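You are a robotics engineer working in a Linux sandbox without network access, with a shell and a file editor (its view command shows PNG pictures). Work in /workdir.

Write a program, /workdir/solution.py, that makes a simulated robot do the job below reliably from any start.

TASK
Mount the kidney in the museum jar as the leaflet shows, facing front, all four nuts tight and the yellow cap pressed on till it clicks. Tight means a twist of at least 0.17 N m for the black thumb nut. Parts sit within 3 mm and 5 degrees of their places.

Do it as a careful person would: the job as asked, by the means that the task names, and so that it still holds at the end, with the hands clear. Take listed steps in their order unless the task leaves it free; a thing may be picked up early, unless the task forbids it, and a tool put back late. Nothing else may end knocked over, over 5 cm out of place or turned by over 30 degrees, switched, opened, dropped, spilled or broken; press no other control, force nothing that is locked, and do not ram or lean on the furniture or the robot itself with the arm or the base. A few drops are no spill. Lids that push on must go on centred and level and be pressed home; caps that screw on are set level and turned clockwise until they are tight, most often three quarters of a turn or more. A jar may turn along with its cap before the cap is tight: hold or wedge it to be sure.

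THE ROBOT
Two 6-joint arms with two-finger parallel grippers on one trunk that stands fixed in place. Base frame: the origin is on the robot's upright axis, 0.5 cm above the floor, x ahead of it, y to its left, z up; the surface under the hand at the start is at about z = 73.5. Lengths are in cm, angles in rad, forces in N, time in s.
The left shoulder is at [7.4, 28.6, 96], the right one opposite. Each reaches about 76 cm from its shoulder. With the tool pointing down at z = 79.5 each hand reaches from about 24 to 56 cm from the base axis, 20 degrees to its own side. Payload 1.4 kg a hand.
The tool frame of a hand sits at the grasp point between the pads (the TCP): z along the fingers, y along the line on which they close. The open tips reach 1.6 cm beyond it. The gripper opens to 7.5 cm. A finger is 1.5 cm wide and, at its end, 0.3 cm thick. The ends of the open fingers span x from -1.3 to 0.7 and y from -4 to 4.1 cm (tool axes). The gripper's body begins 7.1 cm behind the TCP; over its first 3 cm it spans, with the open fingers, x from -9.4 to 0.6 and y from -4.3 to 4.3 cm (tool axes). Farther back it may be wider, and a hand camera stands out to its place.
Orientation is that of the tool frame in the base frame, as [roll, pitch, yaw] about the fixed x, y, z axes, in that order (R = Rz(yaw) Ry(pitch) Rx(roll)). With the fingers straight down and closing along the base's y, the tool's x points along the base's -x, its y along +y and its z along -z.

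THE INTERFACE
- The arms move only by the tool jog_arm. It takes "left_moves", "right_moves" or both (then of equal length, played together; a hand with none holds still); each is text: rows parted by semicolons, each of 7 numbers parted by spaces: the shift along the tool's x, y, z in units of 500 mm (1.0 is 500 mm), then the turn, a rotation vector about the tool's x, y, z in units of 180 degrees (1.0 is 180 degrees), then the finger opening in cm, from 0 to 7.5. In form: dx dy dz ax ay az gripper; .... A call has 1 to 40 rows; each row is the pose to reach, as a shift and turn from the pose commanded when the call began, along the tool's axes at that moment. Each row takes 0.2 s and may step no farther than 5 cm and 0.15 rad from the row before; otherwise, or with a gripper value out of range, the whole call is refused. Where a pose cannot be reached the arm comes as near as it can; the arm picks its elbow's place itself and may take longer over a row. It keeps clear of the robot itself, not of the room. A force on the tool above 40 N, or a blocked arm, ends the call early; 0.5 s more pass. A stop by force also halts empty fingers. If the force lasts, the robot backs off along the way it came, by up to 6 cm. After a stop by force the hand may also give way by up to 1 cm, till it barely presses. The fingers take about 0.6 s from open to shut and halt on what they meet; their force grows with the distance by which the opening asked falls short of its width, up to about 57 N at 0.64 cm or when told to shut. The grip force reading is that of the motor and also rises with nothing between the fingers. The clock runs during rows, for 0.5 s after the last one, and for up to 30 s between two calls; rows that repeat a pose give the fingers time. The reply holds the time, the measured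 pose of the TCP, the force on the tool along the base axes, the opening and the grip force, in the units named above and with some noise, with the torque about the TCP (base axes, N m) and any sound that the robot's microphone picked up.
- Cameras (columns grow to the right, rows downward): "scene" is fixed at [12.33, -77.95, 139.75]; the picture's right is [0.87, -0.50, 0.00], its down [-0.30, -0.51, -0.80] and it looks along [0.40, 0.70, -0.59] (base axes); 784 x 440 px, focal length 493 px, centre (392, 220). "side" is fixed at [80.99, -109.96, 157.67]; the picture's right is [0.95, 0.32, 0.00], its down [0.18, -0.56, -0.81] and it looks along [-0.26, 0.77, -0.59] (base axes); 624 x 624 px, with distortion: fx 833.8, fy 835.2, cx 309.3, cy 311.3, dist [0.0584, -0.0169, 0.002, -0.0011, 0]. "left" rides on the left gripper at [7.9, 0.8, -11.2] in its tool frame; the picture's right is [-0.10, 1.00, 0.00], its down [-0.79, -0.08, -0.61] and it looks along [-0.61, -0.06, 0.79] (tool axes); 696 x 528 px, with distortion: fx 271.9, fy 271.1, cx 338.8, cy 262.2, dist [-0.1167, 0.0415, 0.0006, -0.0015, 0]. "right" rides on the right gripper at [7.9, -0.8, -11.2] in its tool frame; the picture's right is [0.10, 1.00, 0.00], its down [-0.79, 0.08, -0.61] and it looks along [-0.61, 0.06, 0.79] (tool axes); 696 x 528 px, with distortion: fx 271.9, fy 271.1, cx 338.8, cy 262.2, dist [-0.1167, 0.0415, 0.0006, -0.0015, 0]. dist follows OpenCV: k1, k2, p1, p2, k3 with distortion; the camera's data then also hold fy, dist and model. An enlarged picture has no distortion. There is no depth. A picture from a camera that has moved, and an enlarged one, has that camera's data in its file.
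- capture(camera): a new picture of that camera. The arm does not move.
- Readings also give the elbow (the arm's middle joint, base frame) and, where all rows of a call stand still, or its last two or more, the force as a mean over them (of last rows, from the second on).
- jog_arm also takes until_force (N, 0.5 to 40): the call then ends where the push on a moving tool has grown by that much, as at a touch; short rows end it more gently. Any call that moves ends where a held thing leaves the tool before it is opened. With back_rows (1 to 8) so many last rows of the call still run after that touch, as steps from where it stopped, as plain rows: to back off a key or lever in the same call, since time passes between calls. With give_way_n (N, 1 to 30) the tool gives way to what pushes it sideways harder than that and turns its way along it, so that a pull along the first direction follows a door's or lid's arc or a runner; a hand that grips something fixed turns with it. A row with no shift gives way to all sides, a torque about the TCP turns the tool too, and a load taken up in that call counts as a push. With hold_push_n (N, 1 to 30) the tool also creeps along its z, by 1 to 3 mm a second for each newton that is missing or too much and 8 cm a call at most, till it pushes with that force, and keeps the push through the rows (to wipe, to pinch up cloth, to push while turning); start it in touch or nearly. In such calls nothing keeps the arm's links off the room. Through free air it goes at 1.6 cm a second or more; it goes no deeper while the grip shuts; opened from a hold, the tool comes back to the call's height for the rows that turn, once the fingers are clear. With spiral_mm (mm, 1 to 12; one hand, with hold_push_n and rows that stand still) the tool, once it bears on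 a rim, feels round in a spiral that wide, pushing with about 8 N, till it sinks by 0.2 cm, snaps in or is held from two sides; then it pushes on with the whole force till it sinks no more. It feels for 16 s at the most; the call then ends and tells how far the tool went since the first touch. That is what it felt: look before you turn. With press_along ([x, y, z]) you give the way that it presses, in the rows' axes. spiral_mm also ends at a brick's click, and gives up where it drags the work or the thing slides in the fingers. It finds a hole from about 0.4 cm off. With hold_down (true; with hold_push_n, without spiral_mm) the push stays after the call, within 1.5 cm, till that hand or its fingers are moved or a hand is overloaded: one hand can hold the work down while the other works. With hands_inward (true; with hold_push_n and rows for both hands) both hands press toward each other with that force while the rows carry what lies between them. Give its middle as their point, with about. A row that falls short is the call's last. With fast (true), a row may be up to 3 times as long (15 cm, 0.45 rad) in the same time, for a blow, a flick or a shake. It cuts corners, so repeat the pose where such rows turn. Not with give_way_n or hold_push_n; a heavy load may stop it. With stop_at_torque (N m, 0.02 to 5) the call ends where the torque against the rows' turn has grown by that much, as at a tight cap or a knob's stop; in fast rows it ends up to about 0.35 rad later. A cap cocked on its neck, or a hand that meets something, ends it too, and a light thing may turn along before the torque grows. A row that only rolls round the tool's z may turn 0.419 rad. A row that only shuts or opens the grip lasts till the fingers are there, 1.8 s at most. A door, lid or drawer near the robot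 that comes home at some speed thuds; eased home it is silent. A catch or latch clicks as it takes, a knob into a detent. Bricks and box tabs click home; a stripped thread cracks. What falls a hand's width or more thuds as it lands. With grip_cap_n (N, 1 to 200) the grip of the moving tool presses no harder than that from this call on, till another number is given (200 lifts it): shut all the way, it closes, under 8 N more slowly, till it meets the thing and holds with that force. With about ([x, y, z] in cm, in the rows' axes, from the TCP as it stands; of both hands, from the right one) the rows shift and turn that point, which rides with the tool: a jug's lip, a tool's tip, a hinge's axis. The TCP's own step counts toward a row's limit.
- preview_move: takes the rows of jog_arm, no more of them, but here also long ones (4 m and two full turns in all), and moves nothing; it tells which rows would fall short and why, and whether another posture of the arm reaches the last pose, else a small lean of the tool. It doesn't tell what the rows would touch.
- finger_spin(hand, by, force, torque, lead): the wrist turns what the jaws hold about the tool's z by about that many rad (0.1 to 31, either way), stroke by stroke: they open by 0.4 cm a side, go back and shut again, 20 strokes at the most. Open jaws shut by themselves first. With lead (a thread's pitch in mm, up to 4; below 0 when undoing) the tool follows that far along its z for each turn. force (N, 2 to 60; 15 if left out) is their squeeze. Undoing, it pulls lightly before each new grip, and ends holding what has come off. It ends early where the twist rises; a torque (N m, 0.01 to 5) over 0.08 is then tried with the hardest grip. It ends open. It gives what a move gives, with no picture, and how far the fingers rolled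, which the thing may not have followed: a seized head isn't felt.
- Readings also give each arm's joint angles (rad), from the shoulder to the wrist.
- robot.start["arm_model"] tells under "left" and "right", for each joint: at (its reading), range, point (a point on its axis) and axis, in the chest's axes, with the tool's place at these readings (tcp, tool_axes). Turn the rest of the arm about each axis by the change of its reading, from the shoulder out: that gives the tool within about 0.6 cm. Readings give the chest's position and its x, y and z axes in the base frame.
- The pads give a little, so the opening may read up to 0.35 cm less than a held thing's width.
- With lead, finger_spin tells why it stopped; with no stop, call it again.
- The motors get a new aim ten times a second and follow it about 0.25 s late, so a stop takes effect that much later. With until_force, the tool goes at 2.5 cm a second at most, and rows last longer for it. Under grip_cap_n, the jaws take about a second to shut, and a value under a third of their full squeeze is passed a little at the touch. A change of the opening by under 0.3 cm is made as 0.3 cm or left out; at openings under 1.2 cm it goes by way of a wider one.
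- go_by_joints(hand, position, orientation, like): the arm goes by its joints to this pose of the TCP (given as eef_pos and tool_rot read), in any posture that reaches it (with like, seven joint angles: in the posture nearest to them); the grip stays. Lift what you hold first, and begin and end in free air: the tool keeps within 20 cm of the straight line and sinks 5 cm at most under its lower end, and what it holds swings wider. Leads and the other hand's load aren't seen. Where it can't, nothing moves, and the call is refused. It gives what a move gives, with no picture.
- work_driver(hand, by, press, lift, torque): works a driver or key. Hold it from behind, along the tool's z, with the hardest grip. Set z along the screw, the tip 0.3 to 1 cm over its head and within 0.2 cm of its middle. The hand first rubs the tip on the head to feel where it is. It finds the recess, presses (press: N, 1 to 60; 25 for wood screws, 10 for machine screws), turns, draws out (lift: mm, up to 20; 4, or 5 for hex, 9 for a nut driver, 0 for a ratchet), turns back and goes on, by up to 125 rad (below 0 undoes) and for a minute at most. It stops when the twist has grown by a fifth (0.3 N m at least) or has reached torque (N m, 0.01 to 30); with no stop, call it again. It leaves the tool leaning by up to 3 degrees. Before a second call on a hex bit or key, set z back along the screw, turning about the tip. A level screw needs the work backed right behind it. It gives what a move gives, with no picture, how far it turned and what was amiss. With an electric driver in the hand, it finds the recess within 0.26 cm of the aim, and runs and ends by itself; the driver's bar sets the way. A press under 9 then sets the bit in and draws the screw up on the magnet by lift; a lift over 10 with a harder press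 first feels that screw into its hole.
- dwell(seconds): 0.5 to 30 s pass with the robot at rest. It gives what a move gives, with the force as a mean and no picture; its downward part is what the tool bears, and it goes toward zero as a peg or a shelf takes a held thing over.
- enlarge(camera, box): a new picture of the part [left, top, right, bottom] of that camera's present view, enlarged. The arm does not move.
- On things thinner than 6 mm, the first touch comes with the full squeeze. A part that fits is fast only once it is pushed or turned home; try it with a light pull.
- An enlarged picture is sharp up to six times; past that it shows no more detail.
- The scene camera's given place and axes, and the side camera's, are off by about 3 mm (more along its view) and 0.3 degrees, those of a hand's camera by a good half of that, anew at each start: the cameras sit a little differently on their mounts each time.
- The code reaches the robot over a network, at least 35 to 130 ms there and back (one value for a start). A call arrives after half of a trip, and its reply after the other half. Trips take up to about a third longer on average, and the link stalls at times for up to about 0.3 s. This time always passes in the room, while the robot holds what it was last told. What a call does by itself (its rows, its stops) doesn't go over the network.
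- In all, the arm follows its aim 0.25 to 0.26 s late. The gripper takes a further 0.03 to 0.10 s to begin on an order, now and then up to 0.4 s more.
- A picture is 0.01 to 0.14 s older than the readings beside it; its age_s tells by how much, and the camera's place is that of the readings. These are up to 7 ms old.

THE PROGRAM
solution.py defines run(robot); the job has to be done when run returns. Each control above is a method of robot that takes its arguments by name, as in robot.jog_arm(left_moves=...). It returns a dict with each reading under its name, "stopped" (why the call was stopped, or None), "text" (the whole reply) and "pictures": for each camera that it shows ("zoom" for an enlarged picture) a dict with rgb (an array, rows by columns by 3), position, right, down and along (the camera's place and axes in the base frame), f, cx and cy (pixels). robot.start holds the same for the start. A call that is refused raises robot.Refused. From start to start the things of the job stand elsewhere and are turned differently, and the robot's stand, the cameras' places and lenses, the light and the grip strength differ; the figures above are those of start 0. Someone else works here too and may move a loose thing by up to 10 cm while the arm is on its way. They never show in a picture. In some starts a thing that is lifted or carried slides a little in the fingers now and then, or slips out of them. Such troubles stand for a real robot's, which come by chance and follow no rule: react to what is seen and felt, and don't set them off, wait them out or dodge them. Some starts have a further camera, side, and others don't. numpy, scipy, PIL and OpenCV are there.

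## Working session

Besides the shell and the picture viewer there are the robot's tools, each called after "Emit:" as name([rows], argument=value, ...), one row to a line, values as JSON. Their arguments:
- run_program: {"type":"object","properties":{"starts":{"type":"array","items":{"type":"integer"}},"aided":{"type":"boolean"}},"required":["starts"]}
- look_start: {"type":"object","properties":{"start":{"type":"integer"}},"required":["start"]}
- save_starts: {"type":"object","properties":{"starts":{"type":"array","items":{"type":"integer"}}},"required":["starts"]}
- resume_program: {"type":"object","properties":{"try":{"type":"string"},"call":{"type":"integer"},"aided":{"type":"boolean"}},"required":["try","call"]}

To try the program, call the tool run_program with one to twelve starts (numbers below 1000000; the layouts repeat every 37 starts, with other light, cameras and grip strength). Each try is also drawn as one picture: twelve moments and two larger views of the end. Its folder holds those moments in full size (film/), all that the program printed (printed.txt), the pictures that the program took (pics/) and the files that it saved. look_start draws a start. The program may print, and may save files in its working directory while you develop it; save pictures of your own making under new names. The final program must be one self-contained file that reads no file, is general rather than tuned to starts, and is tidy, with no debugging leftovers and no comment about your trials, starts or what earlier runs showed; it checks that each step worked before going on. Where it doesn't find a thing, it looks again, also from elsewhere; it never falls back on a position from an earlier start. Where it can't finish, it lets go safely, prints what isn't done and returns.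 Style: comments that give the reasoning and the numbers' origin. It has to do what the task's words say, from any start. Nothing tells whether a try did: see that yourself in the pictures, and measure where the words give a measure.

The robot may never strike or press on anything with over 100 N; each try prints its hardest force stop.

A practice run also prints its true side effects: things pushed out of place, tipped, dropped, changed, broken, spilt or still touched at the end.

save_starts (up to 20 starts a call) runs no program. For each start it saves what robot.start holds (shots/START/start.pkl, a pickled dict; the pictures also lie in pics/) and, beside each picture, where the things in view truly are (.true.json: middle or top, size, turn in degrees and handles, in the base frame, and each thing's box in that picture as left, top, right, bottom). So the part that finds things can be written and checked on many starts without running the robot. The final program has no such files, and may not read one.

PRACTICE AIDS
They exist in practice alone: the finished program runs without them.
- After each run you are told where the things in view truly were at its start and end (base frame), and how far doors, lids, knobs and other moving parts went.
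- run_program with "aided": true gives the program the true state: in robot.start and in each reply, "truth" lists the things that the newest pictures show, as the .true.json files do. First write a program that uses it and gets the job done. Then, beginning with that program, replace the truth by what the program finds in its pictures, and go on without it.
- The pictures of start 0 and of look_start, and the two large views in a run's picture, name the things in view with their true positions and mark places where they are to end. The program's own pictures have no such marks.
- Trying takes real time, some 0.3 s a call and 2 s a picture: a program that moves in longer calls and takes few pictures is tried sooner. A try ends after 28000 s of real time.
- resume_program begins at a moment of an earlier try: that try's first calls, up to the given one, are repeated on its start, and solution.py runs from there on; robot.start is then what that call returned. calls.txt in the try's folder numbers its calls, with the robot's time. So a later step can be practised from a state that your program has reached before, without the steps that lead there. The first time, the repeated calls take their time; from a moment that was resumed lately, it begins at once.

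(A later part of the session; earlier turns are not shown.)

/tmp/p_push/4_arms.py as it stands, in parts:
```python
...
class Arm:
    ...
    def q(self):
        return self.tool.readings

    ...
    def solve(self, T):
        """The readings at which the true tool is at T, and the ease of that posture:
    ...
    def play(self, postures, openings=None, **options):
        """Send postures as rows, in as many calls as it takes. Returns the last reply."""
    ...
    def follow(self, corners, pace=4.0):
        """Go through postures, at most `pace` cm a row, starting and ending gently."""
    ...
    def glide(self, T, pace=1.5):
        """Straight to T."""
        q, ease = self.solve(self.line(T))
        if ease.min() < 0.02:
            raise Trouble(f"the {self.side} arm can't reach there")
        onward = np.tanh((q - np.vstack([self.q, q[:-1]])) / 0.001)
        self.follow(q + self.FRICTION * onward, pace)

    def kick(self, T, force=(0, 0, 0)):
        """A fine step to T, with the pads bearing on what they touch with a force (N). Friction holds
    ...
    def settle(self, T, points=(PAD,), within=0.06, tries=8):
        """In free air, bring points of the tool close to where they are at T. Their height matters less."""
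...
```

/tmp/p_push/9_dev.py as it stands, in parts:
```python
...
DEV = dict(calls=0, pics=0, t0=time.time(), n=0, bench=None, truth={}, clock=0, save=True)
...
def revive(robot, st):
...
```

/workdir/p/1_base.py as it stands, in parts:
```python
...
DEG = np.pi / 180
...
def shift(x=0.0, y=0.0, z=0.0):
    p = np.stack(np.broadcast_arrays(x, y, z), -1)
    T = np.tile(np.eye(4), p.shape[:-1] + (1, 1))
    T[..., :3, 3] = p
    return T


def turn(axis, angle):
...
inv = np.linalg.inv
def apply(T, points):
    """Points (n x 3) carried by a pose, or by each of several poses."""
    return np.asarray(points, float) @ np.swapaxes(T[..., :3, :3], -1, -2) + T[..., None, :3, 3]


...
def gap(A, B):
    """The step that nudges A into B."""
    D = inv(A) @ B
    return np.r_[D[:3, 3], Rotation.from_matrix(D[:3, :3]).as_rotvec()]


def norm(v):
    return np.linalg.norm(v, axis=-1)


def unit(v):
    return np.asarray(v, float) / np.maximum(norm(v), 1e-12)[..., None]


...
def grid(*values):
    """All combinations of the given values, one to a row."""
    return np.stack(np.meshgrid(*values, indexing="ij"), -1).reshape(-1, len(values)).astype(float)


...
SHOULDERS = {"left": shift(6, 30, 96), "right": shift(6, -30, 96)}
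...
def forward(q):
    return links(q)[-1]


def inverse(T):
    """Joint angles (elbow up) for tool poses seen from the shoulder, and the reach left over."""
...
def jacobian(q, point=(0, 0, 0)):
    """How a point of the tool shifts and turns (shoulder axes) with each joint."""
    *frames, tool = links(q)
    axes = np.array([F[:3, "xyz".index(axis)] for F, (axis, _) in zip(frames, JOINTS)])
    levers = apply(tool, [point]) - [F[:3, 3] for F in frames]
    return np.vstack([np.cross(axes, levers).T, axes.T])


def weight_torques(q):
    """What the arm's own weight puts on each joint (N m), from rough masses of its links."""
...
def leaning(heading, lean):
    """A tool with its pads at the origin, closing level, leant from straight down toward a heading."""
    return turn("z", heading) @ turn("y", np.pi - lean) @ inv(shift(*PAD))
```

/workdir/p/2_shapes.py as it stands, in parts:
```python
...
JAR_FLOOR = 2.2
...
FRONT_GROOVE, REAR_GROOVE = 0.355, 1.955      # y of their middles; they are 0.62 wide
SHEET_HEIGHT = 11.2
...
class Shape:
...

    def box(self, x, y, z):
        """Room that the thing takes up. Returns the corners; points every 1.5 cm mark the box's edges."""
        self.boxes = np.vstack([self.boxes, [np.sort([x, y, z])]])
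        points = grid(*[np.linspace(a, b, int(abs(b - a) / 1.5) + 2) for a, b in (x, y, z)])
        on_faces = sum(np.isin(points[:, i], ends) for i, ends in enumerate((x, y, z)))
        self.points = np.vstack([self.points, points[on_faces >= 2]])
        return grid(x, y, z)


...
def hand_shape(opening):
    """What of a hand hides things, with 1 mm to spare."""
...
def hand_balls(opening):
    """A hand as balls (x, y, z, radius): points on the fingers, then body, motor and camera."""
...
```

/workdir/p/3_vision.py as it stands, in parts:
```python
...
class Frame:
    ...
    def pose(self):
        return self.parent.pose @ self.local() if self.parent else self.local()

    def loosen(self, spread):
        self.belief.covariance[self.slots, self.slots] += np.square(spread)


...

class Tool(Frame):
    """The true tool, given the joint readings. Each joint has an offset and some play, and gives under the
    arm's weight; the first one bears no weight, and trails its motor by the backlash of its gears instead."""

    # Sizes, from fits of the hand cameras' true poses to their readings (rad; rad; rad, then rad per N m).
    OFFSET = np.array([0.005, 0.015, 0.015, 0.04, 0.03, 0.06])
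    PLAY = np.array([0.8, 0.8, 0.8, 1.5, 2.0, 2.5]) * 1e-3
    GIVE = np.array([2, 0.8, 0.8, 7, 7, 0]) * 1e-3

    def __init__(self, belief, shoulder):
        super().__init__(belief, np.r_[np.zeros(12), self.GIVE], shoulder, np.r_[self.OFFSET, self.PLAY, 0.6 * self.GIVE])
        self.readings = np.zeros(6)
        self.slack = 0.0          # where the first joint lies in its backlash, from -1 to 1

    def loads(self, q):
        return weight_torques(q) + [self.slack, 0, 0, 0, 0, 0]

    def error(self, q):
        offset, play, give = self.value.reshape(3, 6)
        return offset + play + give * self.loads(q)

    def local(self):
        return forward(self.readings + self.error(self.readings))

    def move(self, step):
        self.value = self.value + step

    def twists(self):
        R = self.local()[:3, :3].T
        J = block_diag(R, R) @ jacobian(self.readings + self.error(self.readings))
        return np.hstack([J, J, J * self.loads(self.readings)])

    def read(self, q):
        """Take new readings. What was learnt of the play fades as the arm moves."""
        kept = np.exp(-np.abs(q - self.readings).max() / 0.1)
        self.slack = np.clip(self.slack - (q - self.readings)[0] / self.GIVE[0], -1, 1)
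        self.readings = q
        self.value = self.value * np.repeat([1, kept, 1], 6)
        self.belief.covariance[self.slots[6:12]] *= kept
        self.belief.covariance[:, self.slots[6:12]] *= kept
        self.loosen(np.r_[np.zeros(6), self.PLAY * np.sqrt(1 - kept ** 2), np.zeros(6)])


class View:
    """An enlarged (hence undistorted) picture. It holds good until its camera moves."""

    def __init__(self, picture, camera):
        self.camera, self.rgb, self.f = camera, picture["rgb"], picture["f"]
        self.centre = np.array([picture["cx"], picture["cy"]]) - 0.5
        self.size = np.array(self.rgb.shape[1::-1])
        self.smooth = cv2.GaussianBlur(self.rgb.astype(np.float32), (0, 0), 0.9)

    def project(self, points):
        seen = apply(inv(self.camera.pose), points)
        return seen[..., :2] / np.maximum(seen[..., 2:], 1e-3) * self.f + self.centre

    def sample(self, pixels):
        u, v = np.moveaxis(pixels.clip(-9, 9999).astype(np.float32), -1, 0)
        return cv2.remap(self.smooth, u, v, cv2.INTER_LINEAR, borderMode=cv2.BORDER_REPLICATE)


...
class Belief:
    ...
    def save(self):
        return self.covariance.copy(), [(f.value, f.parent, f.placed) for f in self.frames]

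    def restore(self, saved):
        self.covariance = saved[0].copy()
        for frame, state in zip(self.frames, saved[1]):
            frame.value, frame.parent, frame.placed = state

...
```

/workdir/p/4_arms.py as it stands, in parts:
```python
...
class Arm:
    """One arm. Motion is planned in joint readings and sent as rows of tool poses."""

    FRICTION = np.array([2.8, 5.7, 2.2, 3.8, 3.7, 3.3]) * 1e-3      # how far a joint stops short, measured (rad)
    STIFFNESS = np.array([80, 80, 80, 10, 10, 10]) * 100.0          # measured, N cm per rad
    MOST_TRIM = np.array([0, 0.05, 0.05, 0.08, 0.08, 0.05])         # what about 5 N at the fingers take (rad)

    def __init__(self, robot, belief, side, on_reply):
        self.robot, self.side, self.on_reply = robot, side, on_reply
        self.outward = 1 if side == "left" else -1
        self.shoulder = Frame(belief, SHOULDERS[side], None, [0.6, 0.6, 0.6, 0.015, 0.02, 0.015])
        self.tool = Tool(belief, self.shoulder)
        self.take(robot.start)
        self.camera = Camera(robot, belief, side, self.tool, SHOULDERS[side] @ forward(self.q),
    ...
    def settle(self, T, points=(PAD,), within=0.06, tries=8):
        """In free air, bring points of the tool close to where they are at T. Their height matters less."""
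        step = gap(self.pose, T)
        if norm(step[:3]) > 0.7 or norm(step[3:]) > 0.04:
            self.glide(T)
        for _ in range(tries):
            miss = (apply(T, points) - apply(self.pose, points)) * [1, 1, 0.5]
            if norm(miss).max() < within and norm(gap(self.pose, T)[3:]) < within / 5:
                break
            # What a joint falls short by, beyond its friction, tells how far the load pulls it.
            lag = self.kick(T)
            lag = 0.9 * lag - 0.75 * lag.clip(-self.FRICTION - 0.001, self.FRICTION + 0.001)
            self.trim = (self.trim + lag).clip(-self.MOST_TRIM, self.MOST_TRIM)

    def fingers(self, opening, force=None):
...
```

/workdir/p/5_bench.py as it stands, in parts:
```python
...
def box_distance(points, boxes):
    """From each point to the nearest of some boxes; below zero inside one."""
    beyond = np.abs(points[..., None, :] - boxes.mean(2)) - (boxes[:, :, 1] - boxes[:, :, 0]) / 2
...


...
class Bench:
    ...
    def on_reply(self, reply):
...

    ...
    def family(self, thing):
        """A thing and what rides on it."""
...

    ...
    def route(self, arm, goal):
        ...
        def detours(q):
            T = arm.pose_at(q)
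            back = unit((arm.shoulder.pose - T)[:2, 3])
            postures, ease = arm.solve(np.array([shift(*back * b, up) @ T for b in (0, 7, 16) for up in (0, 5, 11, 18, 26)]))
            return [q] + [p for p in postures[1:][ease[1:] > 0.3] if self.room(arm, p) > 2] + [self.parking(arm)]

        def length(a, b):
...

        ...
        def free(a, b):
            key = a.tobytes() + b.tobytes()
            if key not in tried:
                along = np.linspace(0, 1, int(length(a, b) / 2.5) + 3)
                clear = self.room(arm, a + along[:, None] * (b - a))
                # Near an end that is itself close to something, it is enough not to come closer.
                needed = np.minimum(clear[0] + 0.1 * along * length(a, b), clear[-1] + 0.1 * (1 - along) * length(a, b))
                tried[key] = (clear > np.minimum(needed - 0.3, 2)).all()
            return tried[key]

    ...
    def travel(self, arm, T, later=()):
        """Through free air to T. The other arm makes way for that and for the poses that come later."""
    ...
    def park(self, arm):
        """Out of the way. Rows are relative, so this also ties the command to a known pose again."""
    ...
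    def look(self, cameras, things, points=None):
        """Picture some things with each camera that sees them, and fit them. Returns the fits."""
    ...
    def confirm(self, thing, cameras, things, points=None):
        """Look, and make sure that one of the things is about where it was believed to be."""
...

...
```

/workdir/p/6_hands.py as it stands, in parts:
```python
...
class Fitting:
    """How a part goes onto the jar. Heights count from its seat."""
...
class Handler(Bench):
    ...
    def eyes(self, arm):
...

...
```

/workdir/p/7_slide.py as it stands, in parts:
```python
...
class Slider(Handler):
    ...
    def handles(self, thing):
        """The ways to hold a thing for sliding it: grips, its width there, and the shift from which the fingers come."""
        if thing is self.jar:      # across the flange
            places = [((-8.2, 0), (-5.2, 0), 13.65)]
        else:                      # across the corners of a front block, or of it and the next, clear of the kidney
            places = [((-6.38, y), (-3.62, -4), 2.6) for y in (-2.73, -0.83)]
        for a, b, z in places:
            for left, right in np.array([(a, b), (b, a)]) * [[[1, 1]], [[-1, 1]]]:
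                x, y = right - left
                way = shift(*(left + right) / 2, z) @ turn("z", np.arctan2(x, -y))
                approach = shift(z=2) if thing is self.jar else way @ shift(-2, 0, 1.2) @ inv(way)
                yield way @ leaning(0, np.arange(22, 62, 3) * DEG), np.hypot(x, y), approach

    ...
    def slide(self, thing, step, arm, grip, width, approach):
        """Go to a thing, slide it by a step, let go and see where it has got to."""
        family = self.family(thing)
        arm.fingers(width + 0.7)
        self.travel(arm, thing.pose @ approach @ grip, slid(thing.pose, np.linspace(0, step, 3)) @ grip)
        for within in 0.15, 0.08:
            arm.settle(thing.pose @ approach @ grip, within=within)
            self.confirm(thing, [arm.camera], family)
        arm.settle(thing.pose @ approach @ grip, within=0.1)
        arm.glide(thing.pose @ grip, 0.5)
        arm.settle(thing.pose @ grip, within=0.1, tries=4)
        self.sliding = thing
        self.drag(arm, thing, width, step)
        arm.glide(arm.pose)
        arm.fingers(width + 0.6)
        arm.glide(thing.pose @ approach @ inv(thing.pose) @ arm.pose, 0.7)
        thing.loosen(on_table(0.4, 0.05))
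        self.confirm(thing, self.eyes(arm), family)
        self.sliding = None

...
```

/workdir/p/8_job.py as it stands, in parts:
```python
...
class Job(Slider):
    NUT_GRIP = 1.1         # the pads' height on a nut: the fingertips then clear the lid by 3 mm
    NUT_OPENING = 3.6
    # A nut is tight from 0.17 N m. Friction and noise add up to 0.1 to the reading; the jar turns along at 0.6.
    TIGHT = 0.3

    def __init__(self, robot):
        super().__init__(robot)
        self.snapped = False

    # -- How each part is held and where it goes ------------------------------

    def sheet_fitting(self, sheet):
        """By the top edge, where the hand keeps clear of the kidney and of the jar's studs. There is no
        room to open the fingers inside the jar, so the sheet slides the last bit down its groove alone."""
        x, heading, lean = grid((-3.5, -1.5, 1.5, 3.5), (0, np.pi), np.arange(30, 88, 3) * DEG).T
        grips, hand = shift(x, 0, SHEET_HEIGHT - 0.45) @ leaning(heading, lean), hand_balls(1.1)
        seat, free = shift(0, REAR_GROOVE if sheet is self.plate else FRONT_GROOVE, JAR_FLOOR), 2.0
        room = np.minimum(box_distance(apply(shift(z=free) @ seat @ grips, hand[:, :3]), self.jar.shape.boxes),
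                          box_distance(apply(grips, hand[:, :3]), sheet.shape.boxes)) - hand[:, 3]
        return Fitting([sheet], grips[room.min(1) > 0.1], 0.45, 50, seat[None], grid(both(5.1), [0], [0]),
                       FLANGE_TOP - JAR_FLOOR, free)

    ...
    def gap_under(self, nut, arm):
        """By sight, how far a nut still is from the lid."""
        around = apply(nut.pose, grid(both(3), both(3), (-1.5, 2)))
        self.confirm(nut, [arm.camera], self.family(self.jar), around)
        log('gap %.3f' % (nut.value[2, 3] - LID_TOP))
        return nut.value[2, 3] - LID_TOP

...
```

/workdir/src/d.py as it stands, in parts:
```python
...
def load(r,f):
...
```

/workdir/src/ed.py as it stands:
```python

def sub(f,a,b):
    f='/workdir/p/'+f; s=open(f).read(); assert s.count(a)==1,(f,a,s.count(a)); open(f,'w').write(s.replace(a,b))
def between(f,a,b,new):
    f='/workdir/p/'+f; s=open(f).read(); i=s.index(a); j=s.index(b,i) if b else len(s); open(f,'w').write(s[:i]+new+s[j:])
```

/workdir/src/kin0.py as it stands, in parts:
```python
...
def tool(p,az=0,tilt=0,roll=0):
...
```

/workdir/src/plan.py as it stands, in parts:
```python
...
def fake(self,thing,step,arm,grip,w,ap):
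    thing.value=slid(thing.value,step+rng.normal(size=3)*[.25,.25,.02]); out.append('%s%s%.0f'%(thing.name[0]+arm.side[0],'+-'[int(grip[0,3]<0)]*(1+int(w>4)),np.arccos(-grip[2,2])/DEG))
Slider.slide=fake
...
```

View /workdir/v/m.jpg

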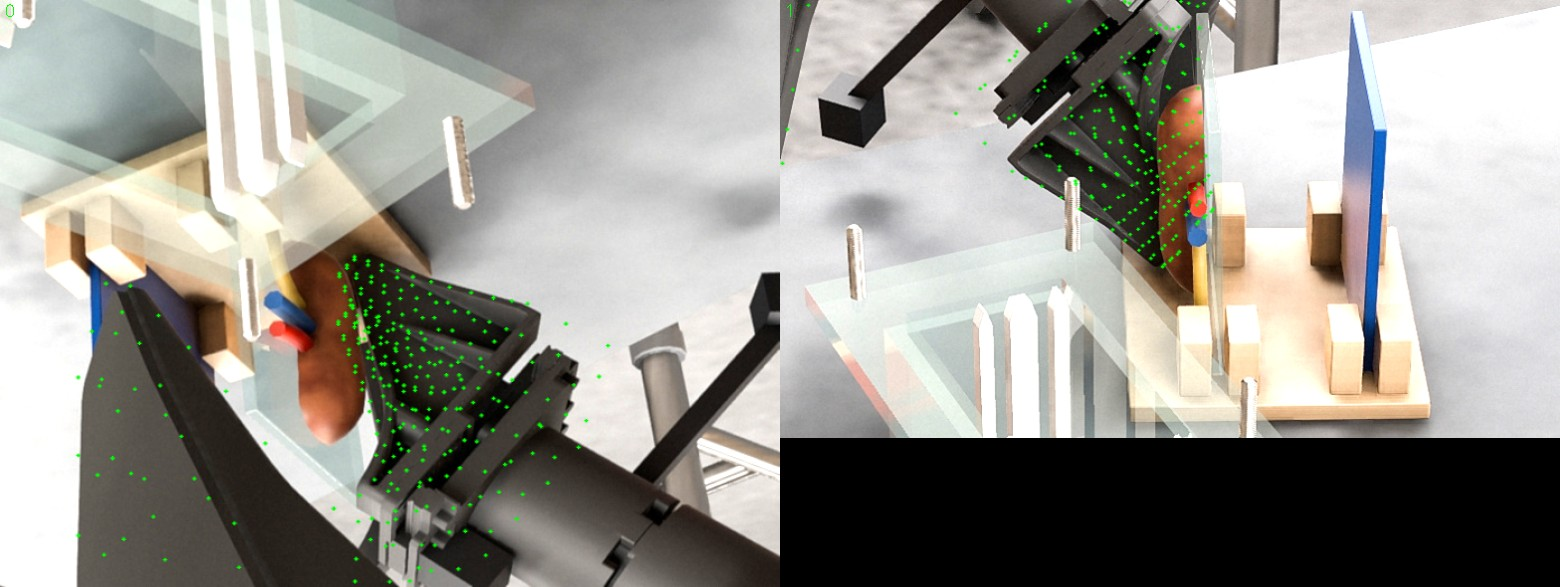

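```bash
cd /workdir && cat > src/e13.py <<'E'
exec(open('/workdir/src/d.py').read())
for f in sys.argv[2:]:
    b,views,things=load(sys.argv[1],f); r=DEV['last']; a=b.left
    print(f,{k:v for k,v in r.items() if k.startswith(('left','chest'))}); print('  fk',(SHOULDERS['left']@forward(a.q))[:3,3],'true',a.pose[:3,3],'holder',b.holder.pose[:3,3],'loads',a.tool.loads(a.q),'err',a.tool.error(a.q)*1e3)
E
python3 src/e13.py 032.0 s010 s011 s012
```

```text
s010 {'left_eef_pos': [67.2, 19.42, 77.15], 'left_tool_rot': [-3.1, 0.83, 2.292], 'left_force': [1.0, -0.4, 1.1], 'left_mean force': [1.77, -0.32, -0.42], 'left_ft_torque': [-0.05, 0.0, -0.01], 'left_width': 3.7, 'left_grasp_force': 0.0, 'left_joint angles': [0.056, 1.248, 0.0, 0.838, 0.431, 0.983, -0.616], 'left_elbow': [33.0, 28.5, 104.4], 'chest position': [-0.0, -0.01, 96.02], 'chest axes': [[1.0, 0.0, 0.0], [0.0, 1.0, 0.0], [0.0, 0.0, 1.0]]}
  fk [67.2  19.42 77.15] true [67.29 18.78 78.48] holder [69.65 10.52 73.97] loads [ 0.07 13.37  5.76  0.88  0.28 -0.  ] err [ -0.4    0.1   -0.21  -9.46 -11.83  19.  ]
s011 {'left_eef_pos': [67.79, 18.84, 77.47], 'left_tool_rot': [-3.082, 0.826, 2.304], 'left_force': [-0.7, 1.2, 0.7], 'left_mean force': [-1.27, 0.01, 0.11], 'left_ft_torque': [0.0, -0.05, -0.04], 'left_width': 3.7, 'left_grasp_force': 0.0, 'left_joint angles': [0.065, 1.304, 0.0, 0.705, 0.511, 0.983, -0.606], 'left_elbow': [33.39, 28.2, 103.0], 'chest position': [-0.0, -0.01, 96.02], 'chest axes': [[1.0, 0.0, 0.0], [0.0, 1.0, 0.0], [0.0, 0.0, 1.0]]}
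  fk [67.8  18.84 77.47] true [67.55 18.62 78.15] holder [69.99 10.39 73.85] loads [ 0.24 13.58  5.84  0.88  0.28  0.  ] err [  0.21   2.39   7.08 -36.24 -16.9   23.74]
s012 {'left_eef_pos': [68.94, 16.93, 76.11], 'left_tool_rot': [-3.081, 0.827, 2.298], 'left_force': [-2.2, 0.1, -0.2], 'left_mean force': [-1.86, 0.11, 0.28], 'left_ft_torque': [-0.04, 0.09, 0.0], 'left_width': 3.7, 'left_grasp_force': 0.5, 'left_joint angles': [0.096, 1.475, 0.0, 0.417, 0.616, 0.995, -0.579], 'left_elbow': [34.09, 27.3, 98.5], 'chest position': [-0.0, -0.01, 96.02], 'chest axes': [[1.0, 0.0, 0.0], [0.0, 1.0, 0.0], [0.0, 0.0, 1.0]]}
  fk [68.94 16.93 76.11] true [68.69 16.73 76.76] holder [70.   10.39 73.85] loads [-0.05 13.93  5.95  0.9   0.27  0.  ] err [ -0.28   1.59   6.65 -36.68 -17.08  23.3 ]
```

```bash
cd /workdir && cat > t3.py <<'E'
def run(robot):
    b=revive(robot,'/workdir/runs/030_start0/cp_02.pkl'); a=b.left
    def T_at(r): return a.shoulder.pose@turn('z',-0.06)@shift(r,0,-15)@leaning(-0.6,49*DEG)
    rs=np.arange(40,80,0.01); es=np.array([a.solve(T_at(r))[1] for r in rs]); es[rs<rs[es.argmax()]]=99
    fam=b.family(b.holder)
    for i,e in enumerate((6,4.5,3,2,1.5,1.2,1,.8,.6,.45,.3,.2,.1,.3,.6,1,2)):
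        T=T_at(rs[np.argmin(abs(es-e))])
        if i==0: b.travel(a,T)
        else: a.follow(a.solve(T)[0])
        if i<2: b.look([a.camera],fam); es=np.array([a.solve(T_at(r))[1] for r in rs]); es[rs<rs[es.argmax()]]=99; continue
        b.on_reply(b.robot.dwell(seconds=.5))
        st=b.belief.save(); T0=a.pose; v0=a.tool.value.copy()
        a.tool.loosen(np.r_[np.zeros(6),np.full(6,.008),np.zeros(6)]); f=b.look([a.camera],fam)
        print('%.2f'%inverse(forward(a.q))[1],np.round(f[b.holder],2),(a.pose-T0)[:3,3],T0[:3,:3]@gap(T0,a.pose)[3:]*1e3,'%.1f'%a.tool.slack)
        b.belief.restore(st)
E
./mk t3.py
```

```text
(no output)
```

Emit:
resume_program(try="030_start0", call=43)

```text
start 0: the program ran to its end; ended at 111 s after 66 calls; force stops 0; side effects: none; picture: runs/033_start0/film.png
truly, at the start (base frame, cm): blue backing plate middle [73.2, 9.0, 79.9], turned -118.0 degrees; kidney mount middle [67.0, 12.3, 79.9], turned -118.0 degrees; red fibre gasket middle [43.6, 21.0, 75.1], turned -111.0 degrees; clear jar lid middle [54.9, -39.5, 74.9], turned 77.0 degrees; black thumb nut middle [39.3, -16.7, 74.2], turned 158.0 degrees; black thumb nut middle [35.1, -21.5, 74.2], turned 26.0 degrees; black thumb nut middle [45.5, -19.0, 74.2], turned -27.0 degrees; black thumb nut middle [44.5, -24.4, 74.2], turned 146.0 degrees; yellow filler cap middle [35.7, -38.6, 74.3], turned -18.0 degrees; museum jar middle [50.3, -6.7, 81.8], turned -96.0 degrees; gasket rest middle [43.6, 21.0, 74.2], turned -111.0 degrees
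truly, at the end (base frame, cm): blue backing plate middle [73.2, 9.0, 79.9], turned -118.0 degrees; kidney mount middle [67.0, 12.3, 79.9], turned -118.0 degrees; red fibre gasket middle [43.6, 21.0, 75.1], turned -111.0 degrees; clear jar lid middle [54.9, -39.5, 74.9], turned 77.0 degrees; black thumb nut middle [39.3, -16.7, 74.2], turned 158.0 degrees; black thumb nut middle [35.1, -21.5, 74.2], turned 26.0 degrees; black thumb nut middle [45.5, -19.0, 74.2], turned -27.0 degrees; black thumb nut middle [44.5, -24.4, 74.2], turned 146.0 degrees; yellow filler cap middle [35.7, -38.6, 74.3], turned -18.0 degrees; plate holder middle [70.1, 10.7, 75.2], turned -118.0 degrees; gasket rest middle [43.6, 21.0, 74.2], turned -111.0 degrees; museum jar middle [50.3, -6.7, 81.8], turned -96.0 degrees
3.13 [0.83] [-0.05  0.05  0.04] [ 3.44 -0.45 -0.06] 1.0
2.07 [0.85] [-0.07  0.08  0.02] [2.15 0.11 0.53] 1.0
1.56 [0.84] [-0.08  0.14 -0.01] [ 2.24 -0.01  0.93] 0.5
1.25 [0.84] [-0.08  0.14  0.01] [ 2.46 -0.34  1.28] 0.2
1.09 [0.84] [-0.11  0.13 -0.02] [2.55 0.78 1.34] 0.4
0.94 [0.84] [-0.05  0.13 -0.11] [1.8  0.15 0.9 ] 1.0
0.71 [0.84] [-0.02  0.37 -0.28] [2.01 2.28 5.1 ] 1.0
0.54 [0.85] [ 0.02  0.52 -0.4 ] [1.69 3.   7.7 ] 1.0
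0.40 [0.84] [ 0.05  0.62 -0.53] [1.07 3.85 9.6 ] 1.0
0.25 [0.85] [ 0.09  0.81 -0.65] [ 1.3   5.92 13.26] 0.9
0.21 [0.84] [ 0.09  0.87 -0.71] [ 1.5   7.3  14.68] 0.9
0.38 [0.84] [ 0.04  0.85 -0.57] [ 1.17  5.29 13.45] -0.5
0.63 [0.84] [-0.02  0.61 -0.36] [2.35 3.83 9.69] -1.0
1.09 [0.84] [-0.12  0.3  -0.04] [1.31 1.7  3.18] -1.0
2.08 [0.84] [-0.1   0.24 -0.02] [1.62 1.69 3.2 ] -1.0
```

```bash
cd /workdir && python3 - <<'E'
exec(open('src/ed.py').read())
between('3_vision.py','class Tool(Frame):','class View:','''class Tool(Frame):
    """The true tool, given the joint readings. Each joint has an offset and some play, and gives under the
    arm's weight; the first one bears no weight, and trails its motor by the backlash of its gears instead.
    Over the last centimetre of the reach the readings run off further, by a centimetre or so."""

    # Sizes, from fits of the hand cameras' true poses to their readings (rad; rad; rad, then rad per N m; rad).
    OFFSET = np.array([0.005, 0.015, 0.015, 0.04, 0.03, 0.06])
    PLAY = np.array([0.8, 0.8, 0.8, 1.5, 2.0, 2.5]) * 1e-3
    GIVE = np.array([2, 0.8, 0.8, 7, 7, 0]) * 1e-3
    STRETCH = np.array([0.025, 0.025, 0.025, 0.01, 0.005, 0.005])

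    def __init__(self, belief, shoulder):
        super().__init__(belief, np.r_[np.zeros(12), self.GIVE, np.zeros(6)], shoulder,
                         np.r_[self.OFFSET, self.PLAY, 0.6 * self.GIVE, self.STRETCH])
        self.readings = np.zeros(6)
        self.slack = 0.0          # where the first joint lies in its backlash, from -1 to 1

    def shares(self, q):
        """How much offset, play, give and stretch count at a posture."""
        bend = q[..., 2:3] + np.arctan2(24.5, 6)
        return 1, 1, weight_torques(q) + [self.slack, 0, 0, 0, 0, 0], np.clip(1 - bend / 0.4, 0, 1)

    def error(self, q):
        return sum(part * share for part, share in zip(self.value.reshape(4, 6), self.shares(q)))

    def local(self):
        return forward(self.readings + self.error(self.readings))

    def move(self, step):
        self.value = self.value + step

    def twists(self):
        R = self.local()[:3, :3].T
        J = block_diag(R, R) @ jacobian(self.readings + self.error(self.readings))
        return np.hstack([J * share for share in self.shares(self.readings)])

    def read(self, q):
        """Take new readings. What was learnt of the play fades as the arm moves."""
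        kept = np.exp(-np.abs(q - self.readings).max() / 0.1)
        self.slack = np.clip(self.slack - (q - self.readings)[0] / self.GIVE[0], -1, 1)
        self.readings = q
        self.value = self.value * np.repeat([1, kept, 1, 1], 6)
        self.belief.covariance[self.slots[6:12]] *= kept
        self.belief.covariance[:, self.slots[6:12]] *= kept
        self.loosen(np.r_[np.zeros(6), self.PLAY * np.sqrt(1 - kept ** 2), np.zeros(12)])


''')
E
cat > t3.py <<'E'
def run(robot):
    b=Job(robot); a=b.left
    b.park(a)
    def T_at(r): return SHOULDERS['left']@turn('z',0.5)@shift(r,0,-4)@leaning(0,50*DEG)
    rs=np.arange(40,80,0.01); es=np.array([inverse(inv(SHOULDERS['left'])@T_at(r))[1] for r in rs])
    T=T_at(rs[np.argmin(abs(es-1.6))]); q=inverse(inv(SHOULDERS['left'])@T)[0]
    a.follow(q); out={}
    for rows,size in (1,.002),(2,.002),(2,.01),(6,.002),(2,.0002):
        e=[]
        for i in range(50):
            d=np.array([size*(-1)**i,0,0,0,0,0])
            a.play([q+d*(k+1)/rows for k in range(rows)]); e.append(inverse(forward(a.q))[1]-1.6)
        e=np.array(e); m=e.mean(); e0=e-m
        print(rows,size,'mean %.3f sd %.3f'%(m,e.std()),'ac',np.array([e0[k:]@e0[:-k]/(e0@e0) for k in (1,2,3,4,6)]),(e[:24]*100).round().astype(int))
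E
./mk t3.py
```

```text
(no output)
```

Emit:
run_program(starts=[0], aided=true)

```text
start 0: the program ran to its end; ended at 280 s after 253 calls; force stops 0; side effects: none; picture: runs/034_start0/film.png
truly, at the start (base frame, cm): blue backing plate middle [73.2, 9.0, 79.9], turned -118.0 degrees; kidney mount middle [67.0, 12.3, 79.9], turned -118.0 degrees; red fibre gasket middle [43.6, 21.0, 75.1], turned -111.0 degrees; clear jar lid middle [54.9, -39.5, 74.9], turned 77.0 degrees; black thumb nut middle [39.3, -16.7, 74.2], turned 158.0 degrees; black thumb nut middle [35.1, -21.5, 74.2], turned 26.0 degrees; black thumb nut middle [45.5, -19.0, 74.2], turned -27.0 degrees; black thumb nut middle [44.5, -24.4, 74.2], turned 146.0 degrees; yellow filler cap middle [35.7, -38.6, 74.3], turned -18.0 degrees; museum jar middle [50.3, -6.7, 81.8], turned -96.0 degrees; gasket rest middle [43.6, 21.0, 74.2], turned -111.0 degrees
truly, at the end (base frame, cm): blue backing plate middle [73.2, 9.0, 79.9], turned -118.0 degrees; kidney mount middle [67.0, 12.3, 79.9], turned -118.0 degrees; red fibre gasket middle [43.6, 21.0, 75.1], turned -111.0 degrees; clear jar lid middle [54.9, -39.5, 74.9], turned 77.0 degrees; black thumb nut middle [39.3, -16.7, 74.2], turned 158.0 degrees; black thumb nut middle [35.1, -21.5, 74.2], turned 26.0 degrees; black thumb nut middle [45.5, -19.0, 74.2], turned -27.0 degrees; black thumb nut middle [44.5, -24.4, 74.2], turned 146.0 degrees; yellow filler cap middle [35.7, -38.6, 74.3], turned -18.0 degrees; museum jar middle [50.3, -6.7, 81.8], turned -96.0 degrees
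1 0.002 mean -0.071 sd 0.033 ac [ 0.67  0.54  0.44  0.13 -0.13] [-10 -15 -10 -11 -17 -10 -11 -10  -8 -10  -5  -5   1  -1  -1  -1  -1  -3  -6  -9  -8 -10  -8  -6]
2 0.002 mean -0.074 sd 0.038 ac [0.82 0.66 0.57 0.5  0.44] [ -8  -8  -9  -9  -9 -10 -11  -8  -9 -10 -10 -11 -12 -10 -10 -11 -10  -7  -9 -12 -12 -14 -10 -13]
2 0.01 mean -0.034 sd 0.049 ac [0.27 0.36 0.33 0.27 0.3 ] [ -3  -6  -3  -1  -7 -12 -14  -6 -10 -13  -3 -10  -4  -8  -6  -4  -3  -4  -4  -9  -4  -3  -4  -5]
6 0.002 mean -0.002 sd 0.021 ac [ 0.48  0.28 -0.06 -0.04  0.09] [ 4  0 -2 -2 -2  5  3  3 -1  0 -1 -1  3  2  3  3  1  2 -1 -1 -3 -3  2 -2]
2 0.0002 mean -0.016 sd 0.022 ac [ 0.62  0.38  0.04 -0.06 -0.02] [ 1  1  2  1  1  1  1 -6 -2 -3  0  0  0  0  0 -1 -4 -4 -4  0  0  0  0  0]
```

```bash
cd /workdir && cat > t3.py <<'E'
def run(robot):
    b=Job(robot); a=b.left; rng=np.random.default_rng(1)
    b.park(a)
    def T_at(r,y=0,z=0): return SHOULDERS['left']@turn('z',0.5)@shift(r,y,-4+z)@leaning(0,50*DEG)
    rs=np.arange(40,80,0.01); es=np.array([inverse(inv(SHOULDERS['left'])@T_at(r))[1] for r in rs]); r0=rs[np.argmin(abs(es-2.2))]
    Q=lambda d: inverse(inv(SHOULDERS['left'])@T_at(r0+d[0],d[1],d[2]))[0]
    a.follow(Q([0,0,0])); out=[]
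    for mode,size in [(0,(.1,0,0)),(0,(.4,0,0)),(0,(0,0,.3)),(0,(.2,.2,.2)),(1,(.2,.2,.2)),(2,(.2,.2,.2)),(3,(.2,.2,.2)),(4,(.2,.2,.2))]:
        e=[]; dd=[]
        for i in range(36):
            d=rng.uniform(-1,1,3)*size; q=Q(d); q0=a.told
            if mode==0: a.play([q])
            if mode==1: a.play([q]*4)
            if mode==2: a.play(np.linspace(q0,q,7)[1:])
            if mode==3: w=np.tanh(((q-a.q)/.0011)**3)*a.FRICTION; a.play([q+1.6*w,q+.5*w])
            if mode==4: w=np.tanh(((q-a.q)/.0011)**3)*a.FRICTION; a.play(np.linspace(q0,q+w,5)[1:])
            e.append(inverse(forward(q))[1]-inverse(forward(a.q))[1]); dd.append(inverse(forward(q0))[1]-inverse(forward(q))[1]); out.append((mode,q0,a.told,q,a.q))
        e=np.array(e); m=e.mean(); e0=e-m
        X=np.array([(turn('z',-.5)@(forward(o[4])-forward(o[3])))[:3,3] for o in out[-36:]])
        print(mode,size,'mean %.3f sd %.3f'%(m,e.std()),'ac',np.array([e0[k:]@e0[:-k]/(e0@e0) for k in (1,2,3)]),'slope %.2f'%np.polyfit(dd,e,1)[0],'xyz sd',X.std(0).round(3).tolist(),X.mean(0))
    pickle.dump(out,open('k.pkl','wb'))
E
./mk t3.py
```

```text
(no output)
```

Emit:
run_program(starts=[0], aided=true)

```text
start 0: the program ran to its end; ended at 317 s after 291 calls; force stops 0; side effects: none; picture: runs/035_start0/film.png
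truly, at the start (base frame, cm): blue backing plate middle [73.2, 9.0, 79.9], turned -118.0 degrees; kidney mount middle [67.0, 12.3, 79.9], turned -118.0 degrees; red fibre gasket middle [43.6, 21.0, 75.1], turned -111.0 degrees; clear jar lid middle [54.9, -39.5, 74.9], turned 77.0 degrees; black thumb nut middle [39.3, -16.7, 74.2], turned 158.0 degrees; black thumb nut middle [35.1, -21.5, 74.2], turned 26.0 degrees; black thumb nut middle [45.5, -19.0, 74.2], turned -27.0 degrees; black thumb nut middle [44.5, -24.4, 74.2], turned 146.0 degrees; yellow filler cap middle [35.7, -38.6, 74.3], turned -18.0 degrees; museum jar middle [50.3, -6.7, 81.8], turned -96.0 degrees; gasket rest middle [43.6, 21.0, 74.2], turned -111.0 degrees
truly, at the end (base frame, cm): blue backing plate middle [73.2, 9.0, 79.9], turned -118.0 degrees; kidney mount middle [67.0, 12.3, 79.9], turned -118.0 degrees; red fibre gasket middle [43.6, 21.0, 75.1], turned -111.0 degrees; clear jar lid middle [54.9, -39.5, 74.9], turned 77.0 degrees; black thumb nut middle [39.3, -16.7, 74.2], turned 158.0 degrees; black thumb nut middle [35.1, -21.5, 74.2], turned 26.0 degrees; black thumb nut middle [45.5, -19.0, 74.2], turned -27.0 degrees; black thumb nut middle [44.5, -24.4, 74.2], turned 146.0 degrees; yellow filler cap middle [35.7, -38.6, 74.3], turned -18.0 degrees; museum jar middle [50.3, -6.7, 81.8], turned -96.0 degrees
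0 (0.1, 0, 0) mean -0.006 sd 0.050 ac [0.44 0.22 0.21] slope -0.19 xyz sd [0.065, 0.025, 0.22] [-0.03 -0.19 -0.15]
0 (0.4, 0, 0) mean 0.015 sd 0.051 ac [ 0.32  0.17 -0.17] slope -0.08 xyz sd [0.076, 0.05, 0.428] [ 0.02 -0.14 -0.09]
0 (0, 0, 0.3) mean 0.012 sd 0.040 ac [ 0.53  0.17 -0.01] slope -0.13 xyz sd [0.048, 0.049, 0.162] [-0.02 -0.13 -0.16]
0 (0.2, 0.2, 0.2) mean 0.038 sd 0.041 ac [-0.11 -0.06 -0.29] slope -0.15 xyz sd [0.061, 0.07, 0.31] [ 0.02 -0.09 -0.08]
1 (0.2, 0.2, 0.2) mean 0.033 sd 0.040 ac [0.3  0.04 0.08] slope -0.12 xyz sd [0.061, 0.064, 0.322] [ 0.02 -0.06  0.  ]
2 (0.2, 0.2, 0.2) mean 0.057 sd 0.037 ac [ 0.07 -0.02  0.27] slope -0.16 xyz sd [0.056, 0.061, 0.28] [ 0.03 -0.01  0.  ]
3 (0.2, 0.2, 0.2) mean 0.098 sd 0.070 ac [0.12 0.29 0.14] slope 0.05 xyz sd [0.064, 0.092, 0.261] [0.06 0.02 0.07]
4 (0.2, 0.2, 0.2) mean 0.126 sd 0.053 ac [ 0.2  -0.03 -0.09] slope -0.04 xyz sd [0.051, 0.082, 0.199] [0.08 0.05 0.07]
```

```bash
cd /workdir && python3 - <<'E'
exec(open('src/ed.py').read())
sub('4_arms.py','''            # What a joint falls short by, beyond its friction, tells how far the load pulls it.
            lag = self.kick(T)
            lag = 0.9 * lag - 0.75 * lag.clip(-self.FRICTION - 0.001, self.FRICTION + 0.001)
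            self.trim = (self.trim + lag).clip(-self.MOST_TRIM, self.MOST_TRIM)
''','''            # What a joint falls short by, beyond friction and tremor, tells how far the load pulls it.
            lag = self.kick(T)
            chance = self.FRICTION + self.TREMOR * norm(inv(jacobian(self.q))[:, :3])
            self.trim = (self.trim + 0.8 * lag - 0.6 * lag.clip(-chance, chance)).clip(-self.MOST_TRIM, self.MOST_TRIM)
''')
sub('4_arms.py','''    MOST_TRIM =''','''    TREMOR = 0.06                                                   # how far a move ends off by chance, measured (cm)
    MOST_TRIM =''')
# exact distance from the hand's solids
sub('2_shapes.py','''    def box(self, x, y, z):''','''    def distance(self, points):
        """From each point to the nearest solid, or a little less."""
        return np.min([(points @ planes[:, :3].T + planes[:, 3]).max(-1) for planes in self.solids], 0)

    def box(self, x, y, z):''')
between('8_job.py',"        x, heading, lean = grid((-3.5, -1.5, 1.5, 3.5)","        return Fitting([sheet]",'''        x, heading, lean = grid((-4.3, -3.3, -1.5, 1.5, 3.3, 4.3), (0, np.pi), np.arange(30, 88, 3) * DEG).T
        grips, hand = shift(x, 0, SHEET_HEIGHT - 0.45) @ leaning(heading, lean), hand_balls(1.1)
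        seat, free = shift(0, REAR_GROOVE if sheet is self.plate else FRONT_GROOVE, JAR_FLOOR), 2.0
        tools = shift(z=free) @ seat @ grips
        room = np.minimum(box_distance(apply(tools, hand[:, :3]), self.jar.shape.boxes),
                          box_distance(apply(grips, hand[:, :3]), sheet.shape.boxes)) - hand[:, 3]
        room = np.c_[room, hand_shape(1.1).distance(apply(inv(tools), self.jar.shape.points)) + 0.1]
''')
sub('5_bench.py','''            back = unit((arm.shoulder.pose - T)[:2, 3])
            postures, ease = arm.solve(np.array([shift(*back * b, up) @ T for b in (0, 7, 16) for up in (0, 5, 11, 18, 26)]))
''','''            inward, back = unit((arm.shoulder.pose - T)[:2, 3]), -unit(T[:2, 2])
            postures, ease = arm.solve(np.array([shift(*aside, up) @ T for aside in ((0, 0), 3 * back, 7 * inward, 16 * inward)
                                                 for up in (0, 5, 11, 18, 26)]))
''')
sub('5_bench.py',"needed = np.minimum(clear[0] + 0.1 * along * length(a, b), clear[-1] + 0.1 * (1 - along) * length(a, b))",
"needed = np.minimum(clear[0] + along * length(a, b) / 16, clear[-1] + (1 - along) * length(a, b) / 16)")
sub('8_job.py',"self.confirm(nut, [arm.camera], self.family(self.jar), around)","self.confirm(nut, self.eyes(arm), self.family(self.jar), around)")
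sub('8_job.py',"TIGHT = 0.3\n","TIGHT = 0.34\n")
between('7_slide.py',"        for within in 0.15, 0.08:\n","        self.sliding = thing\n",'''        arm.settle(thing.pose @ approach @ grip, within=0.2)
        self.confirm(thing, [arm.camera], family)
        for share in 1, 0.5, 0:
            T = shift(*approach[:3, 3] * share) @ grip
            arm.glide(thing.pose @ T, 0.5)
            self.look([arm.camera], family)
            arm.settle(thing.pose @ T, within=0.12, tries=4)
''')
between('7_slide.py',"        else:                      # across the corners","        for a, b, z in places",'''        else:                      # across a front block; aslant, or with the next block, the hand clears the kidney
            places = [((-6.38, y), (-3.62, front), 2.6) for y, front in ((-3.4, -3.4), (-0.83, -4), (-2.73, -4))]
''')
E
grep -n "options +=" -B8 -A4 p/7_slide.py | head -5; sed -i "s/'+-'\[int(grip\[0,3\]<0)\]\*(1+int(w>4))/'+-'[int(grip[0,3]<0)]+'%.1f:'%w/" src/plan.py; Q=1 ./pl
```

```text
46-        """The step to the best of some goals that a hand can slide a thing to, with that arm and its hold."""
47-        steps, family, options = slide_between(thing.pose, goals), self.family(thing), []
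48-        for grips, width, approach in self.handles(thing):
49-            for arm in self.arms:
50-                at_first = np.min([self.comfort(arm, thing.pose @ T @ grips, width + 0.7, [thing])
 0 H hl-3.0:49 l81:3.9/2.3 l69:5.7/3.3 (2.0  53) hl-2.8:49 (0.1   0) J  r38:1.7/6.8 r24:9.3/3.1 | 2s
 1 H l69:4.9/3.3 l57:6.5/3.2   J  r38:1.7/1.7 r40:3.1/3.5 | 1s
 2 H hl-4.2:55 l75:2.4/2.9 l69:3.4/3.1 (0.4  11) (0.4  11) J  r35:1.7/1.9 r36:3.5/3.1 | 2s
 3 H hl-4.2:52 l75:3.2/4.6 l45:4.5/3.6 (2.3  28) hl-2.8:43 (0.6  -1) J  l15:1.8/2.0 r36:3.8/3.2 | 4s
 4 H hl-4.2:49 l75:3.0/4.9 l39:4.1/3.3 (0.2  28) hl-2.8:37 (0.3  -0) J  l15:1.8/2.6 r44:9.6/3.4 | 4s
 5 H l51:7.6/3.6 l42:9.3/3.0   J  l33:1.7/2.5 FAIL | 0s
 6 H hl-4.2:49 l75:2.7/1.2 l75:5.2/2.8 (1.7  32) hl-2.8:40 (0.2  -1) J  l30:1.7/1.7 r52:5.0/3.6 | 2s
 7 H hl-4.2:49 l69:3.4/4.2 l57:6.3/3.3 (0.3  16) (0.3  16) J  l20:1.8/2.2 r32:6.1/3.2 | 3s
 8 H hl+4.2:52 hl-4.2:49 l84:3.8/2.5 l81:6.6/3.0 (1.9  72) hl-2.8:49 (1.2   9) J  l55:1.3/1.9 r48:4.9/3.5 | 2s
 9 H hl-4.2:55 l84:3.2/1.4 l81:4.1/2.0 (0.5  54) hl-2.8:40 (0.4   0) J  l52:1.7/1.5 r56:0.7/0.3 | 2s
10 H l87:0.7/0.8 l72:3.0/3.1   J  l28:1.7/2.1 r36:12.7/3.4 | 1s
11 H l66:1.0/1.1 l66:3.8/3.2   J  r15:1.8/3.0 r20:10.2/3.2 | 1s
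12 H l87:0.8/0.8 l78:2.2/2.0   J  r30:1.7/6.1 r24:10.8/3.1 | 1s
13 H l57:4.1/3.4 l51:7.2/3.7   J  l25:1.8/1.9 r32:4.6/3.3 | 1s
14 H jl-3.0:55 hl-4.2:49 l81:3.1/3.0 l69:4.9/3.6 (2.4  40) hl-2.8:43 (0.3   1) J(0.4  18) (0.4  18) l43:1.7/1.9 r40:6.2/3.1 | 2s
15 H jl-3.0:58 hl-4.2:49 l81:2.8/2.9 l75:5.8/3.0 (0.3  19) hl-2.8:46 (0.3   2) J(0.3  16) (0.3  16) l50:1.4/1.5 r40:12.9/3.2 | 2s
16 H hl-4.2:55 l75:3.1/3.5 l66:4.4/3.1 (0.1  12) (0.1  12) J  l25:1.8/2.1 r32:9.8/3.0 | 3s
17 H hl-4.2:52 l75:3.0/4.6 l51:5.3/3.2 (1.6  37) hl-2.8:40 (0.6   1) J  l23:1.8/2.0 r40:3.9/3.5 | 3s
18 H jl-3.0:52 l81:2.4/3.5 l66:4.8/3.5   J(0.3  14) (0.3  14) r20:1.8/2.0 r28:10.3/3.2 | 1s
19 H hl-3.0:49 l69:3.8/3.0 l63:4.9/3.0 (2.0  49) hl-2.8:40 (0.1   0) J  l18:1.8/2.0 r36:10.0/3.2 | 3s
20 H hl-4.2:55 l81:2.2/1.6 l72:4.0/3.1 (0.4  35) hl-2.8:43 (0.4   0) J  l33:1.7/1.8 r36:3.9/3.9 | 2s
21 H hl-4.2:55 l75:2.8/3.1 l66:3.8/3.7 (0.6  31) hl-2.8:31 (0.2  -0) J  r35:1.7/1.8 r36:7.5/3.5 | 3s
22 H hl-4.2:55 l81:2.5/2.2 l78:3.3/2.8 (0.3  12) (0.3  12) J  r35:1.7/1.8 r40:3.5/5.0 | 2s
23 H hl-4.2:52 l81:3.6/2.6 l78:4.4/3.0 (0.4  12) (0.4  12) J  r25:1.8/3.9 r52:0.5/4.8 | 1s
24 H hl-4.2:49 l87:2.9/1.9 l84:3.6/2.4 (0.2  39) hl-2.8:43 (0.3   0) J  r43:1.7/1.9 r40:3.1/4.5 | 2s
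25 H hl-4.2:49 l66:3.1/4.6 l42:5.8/3.1 (0.3   8) (0.3   8) J  l15:1.8/3.4 r52:4.7/3.9 | 4s
26 H hl-4.2:55 l57:3.2/3.5 l51:5.6/3.1 (0.1  28) hl-2.8:22 (0.2   1) J  l15:1.8/3.3 l40:3.9/4.8 | 3s
27 H jl-3.0:52 hl-4.2:52 l81:2.7/3.1 l69:4.6/3.6 (0.4  24) hl-2.8:43 (0.4   2) J(0.5  18) (0.5  18) l43:1.7/1.7 r52:1.7/1.6 | 2s
28 H hl-3.0:49 l84:2.7/0.8 l75:3.7/2.2 (0.6  48) hl-2.8:46 (0.3   1) J  l43:1.7/2.1 r32:11.5/3.0 | 2s
29 H r72:2.3/4.5 r69:3.2/5.0   J  l33:1.7/2.2 r24:10.4/3.0 | 1s
30 H hl-4.2:49 l81:3.2/2.1 l78:4.1/2.6 (0.3  36) hl-2.8:40 (0.3  -1) J  r28:1.7/4.1 r28:3.1/3.7 | 2s
31 H jl-3.0:61 hl-4.2:49 l81:2.7/3.6 l72:4.2/3.0 (0.1  24) hl-2.8:37 (0.5   1) J(0.3  14) (0.3  14) r45:1.7/3.9 r32:3.3/4.1 | 2s
32 H hl-4.2:46 l57:3.4/3.0 l48:5.0/3.2 (2.6  49) hl-2.8:31 (0.3   2) J  l20:1.8/2.3 r36:9.1/3.3 | 4s
33 H r66:3.7/4.4 r60:4.8/5.5   J  r18:1.8/3.8 r20:7.9/3.2 | 1s
34 H hl-3.0:49 l75:2.6/2.8 l69:3.7/3.1 (3.2  53) hl-2.8:40 (0.5   0) J  l20:1.8/2.1 r40:11.3/3.2 | 2s
35 H hl-4.2:49 l75:3.3/1.4 l75:5.0/2.9 (2.2  15) (2.2  15) J  l33:1.7/1.8 r52:5.3/2.6 | 1s
36 H hl-3.0:49 l75:3.4/1.2 l75:5.4/2.7 (2.3  53) hl-2.8:43 (0.4   2) J  l35:1.7/1.9 r40:11.6/3.1 | 2s
```

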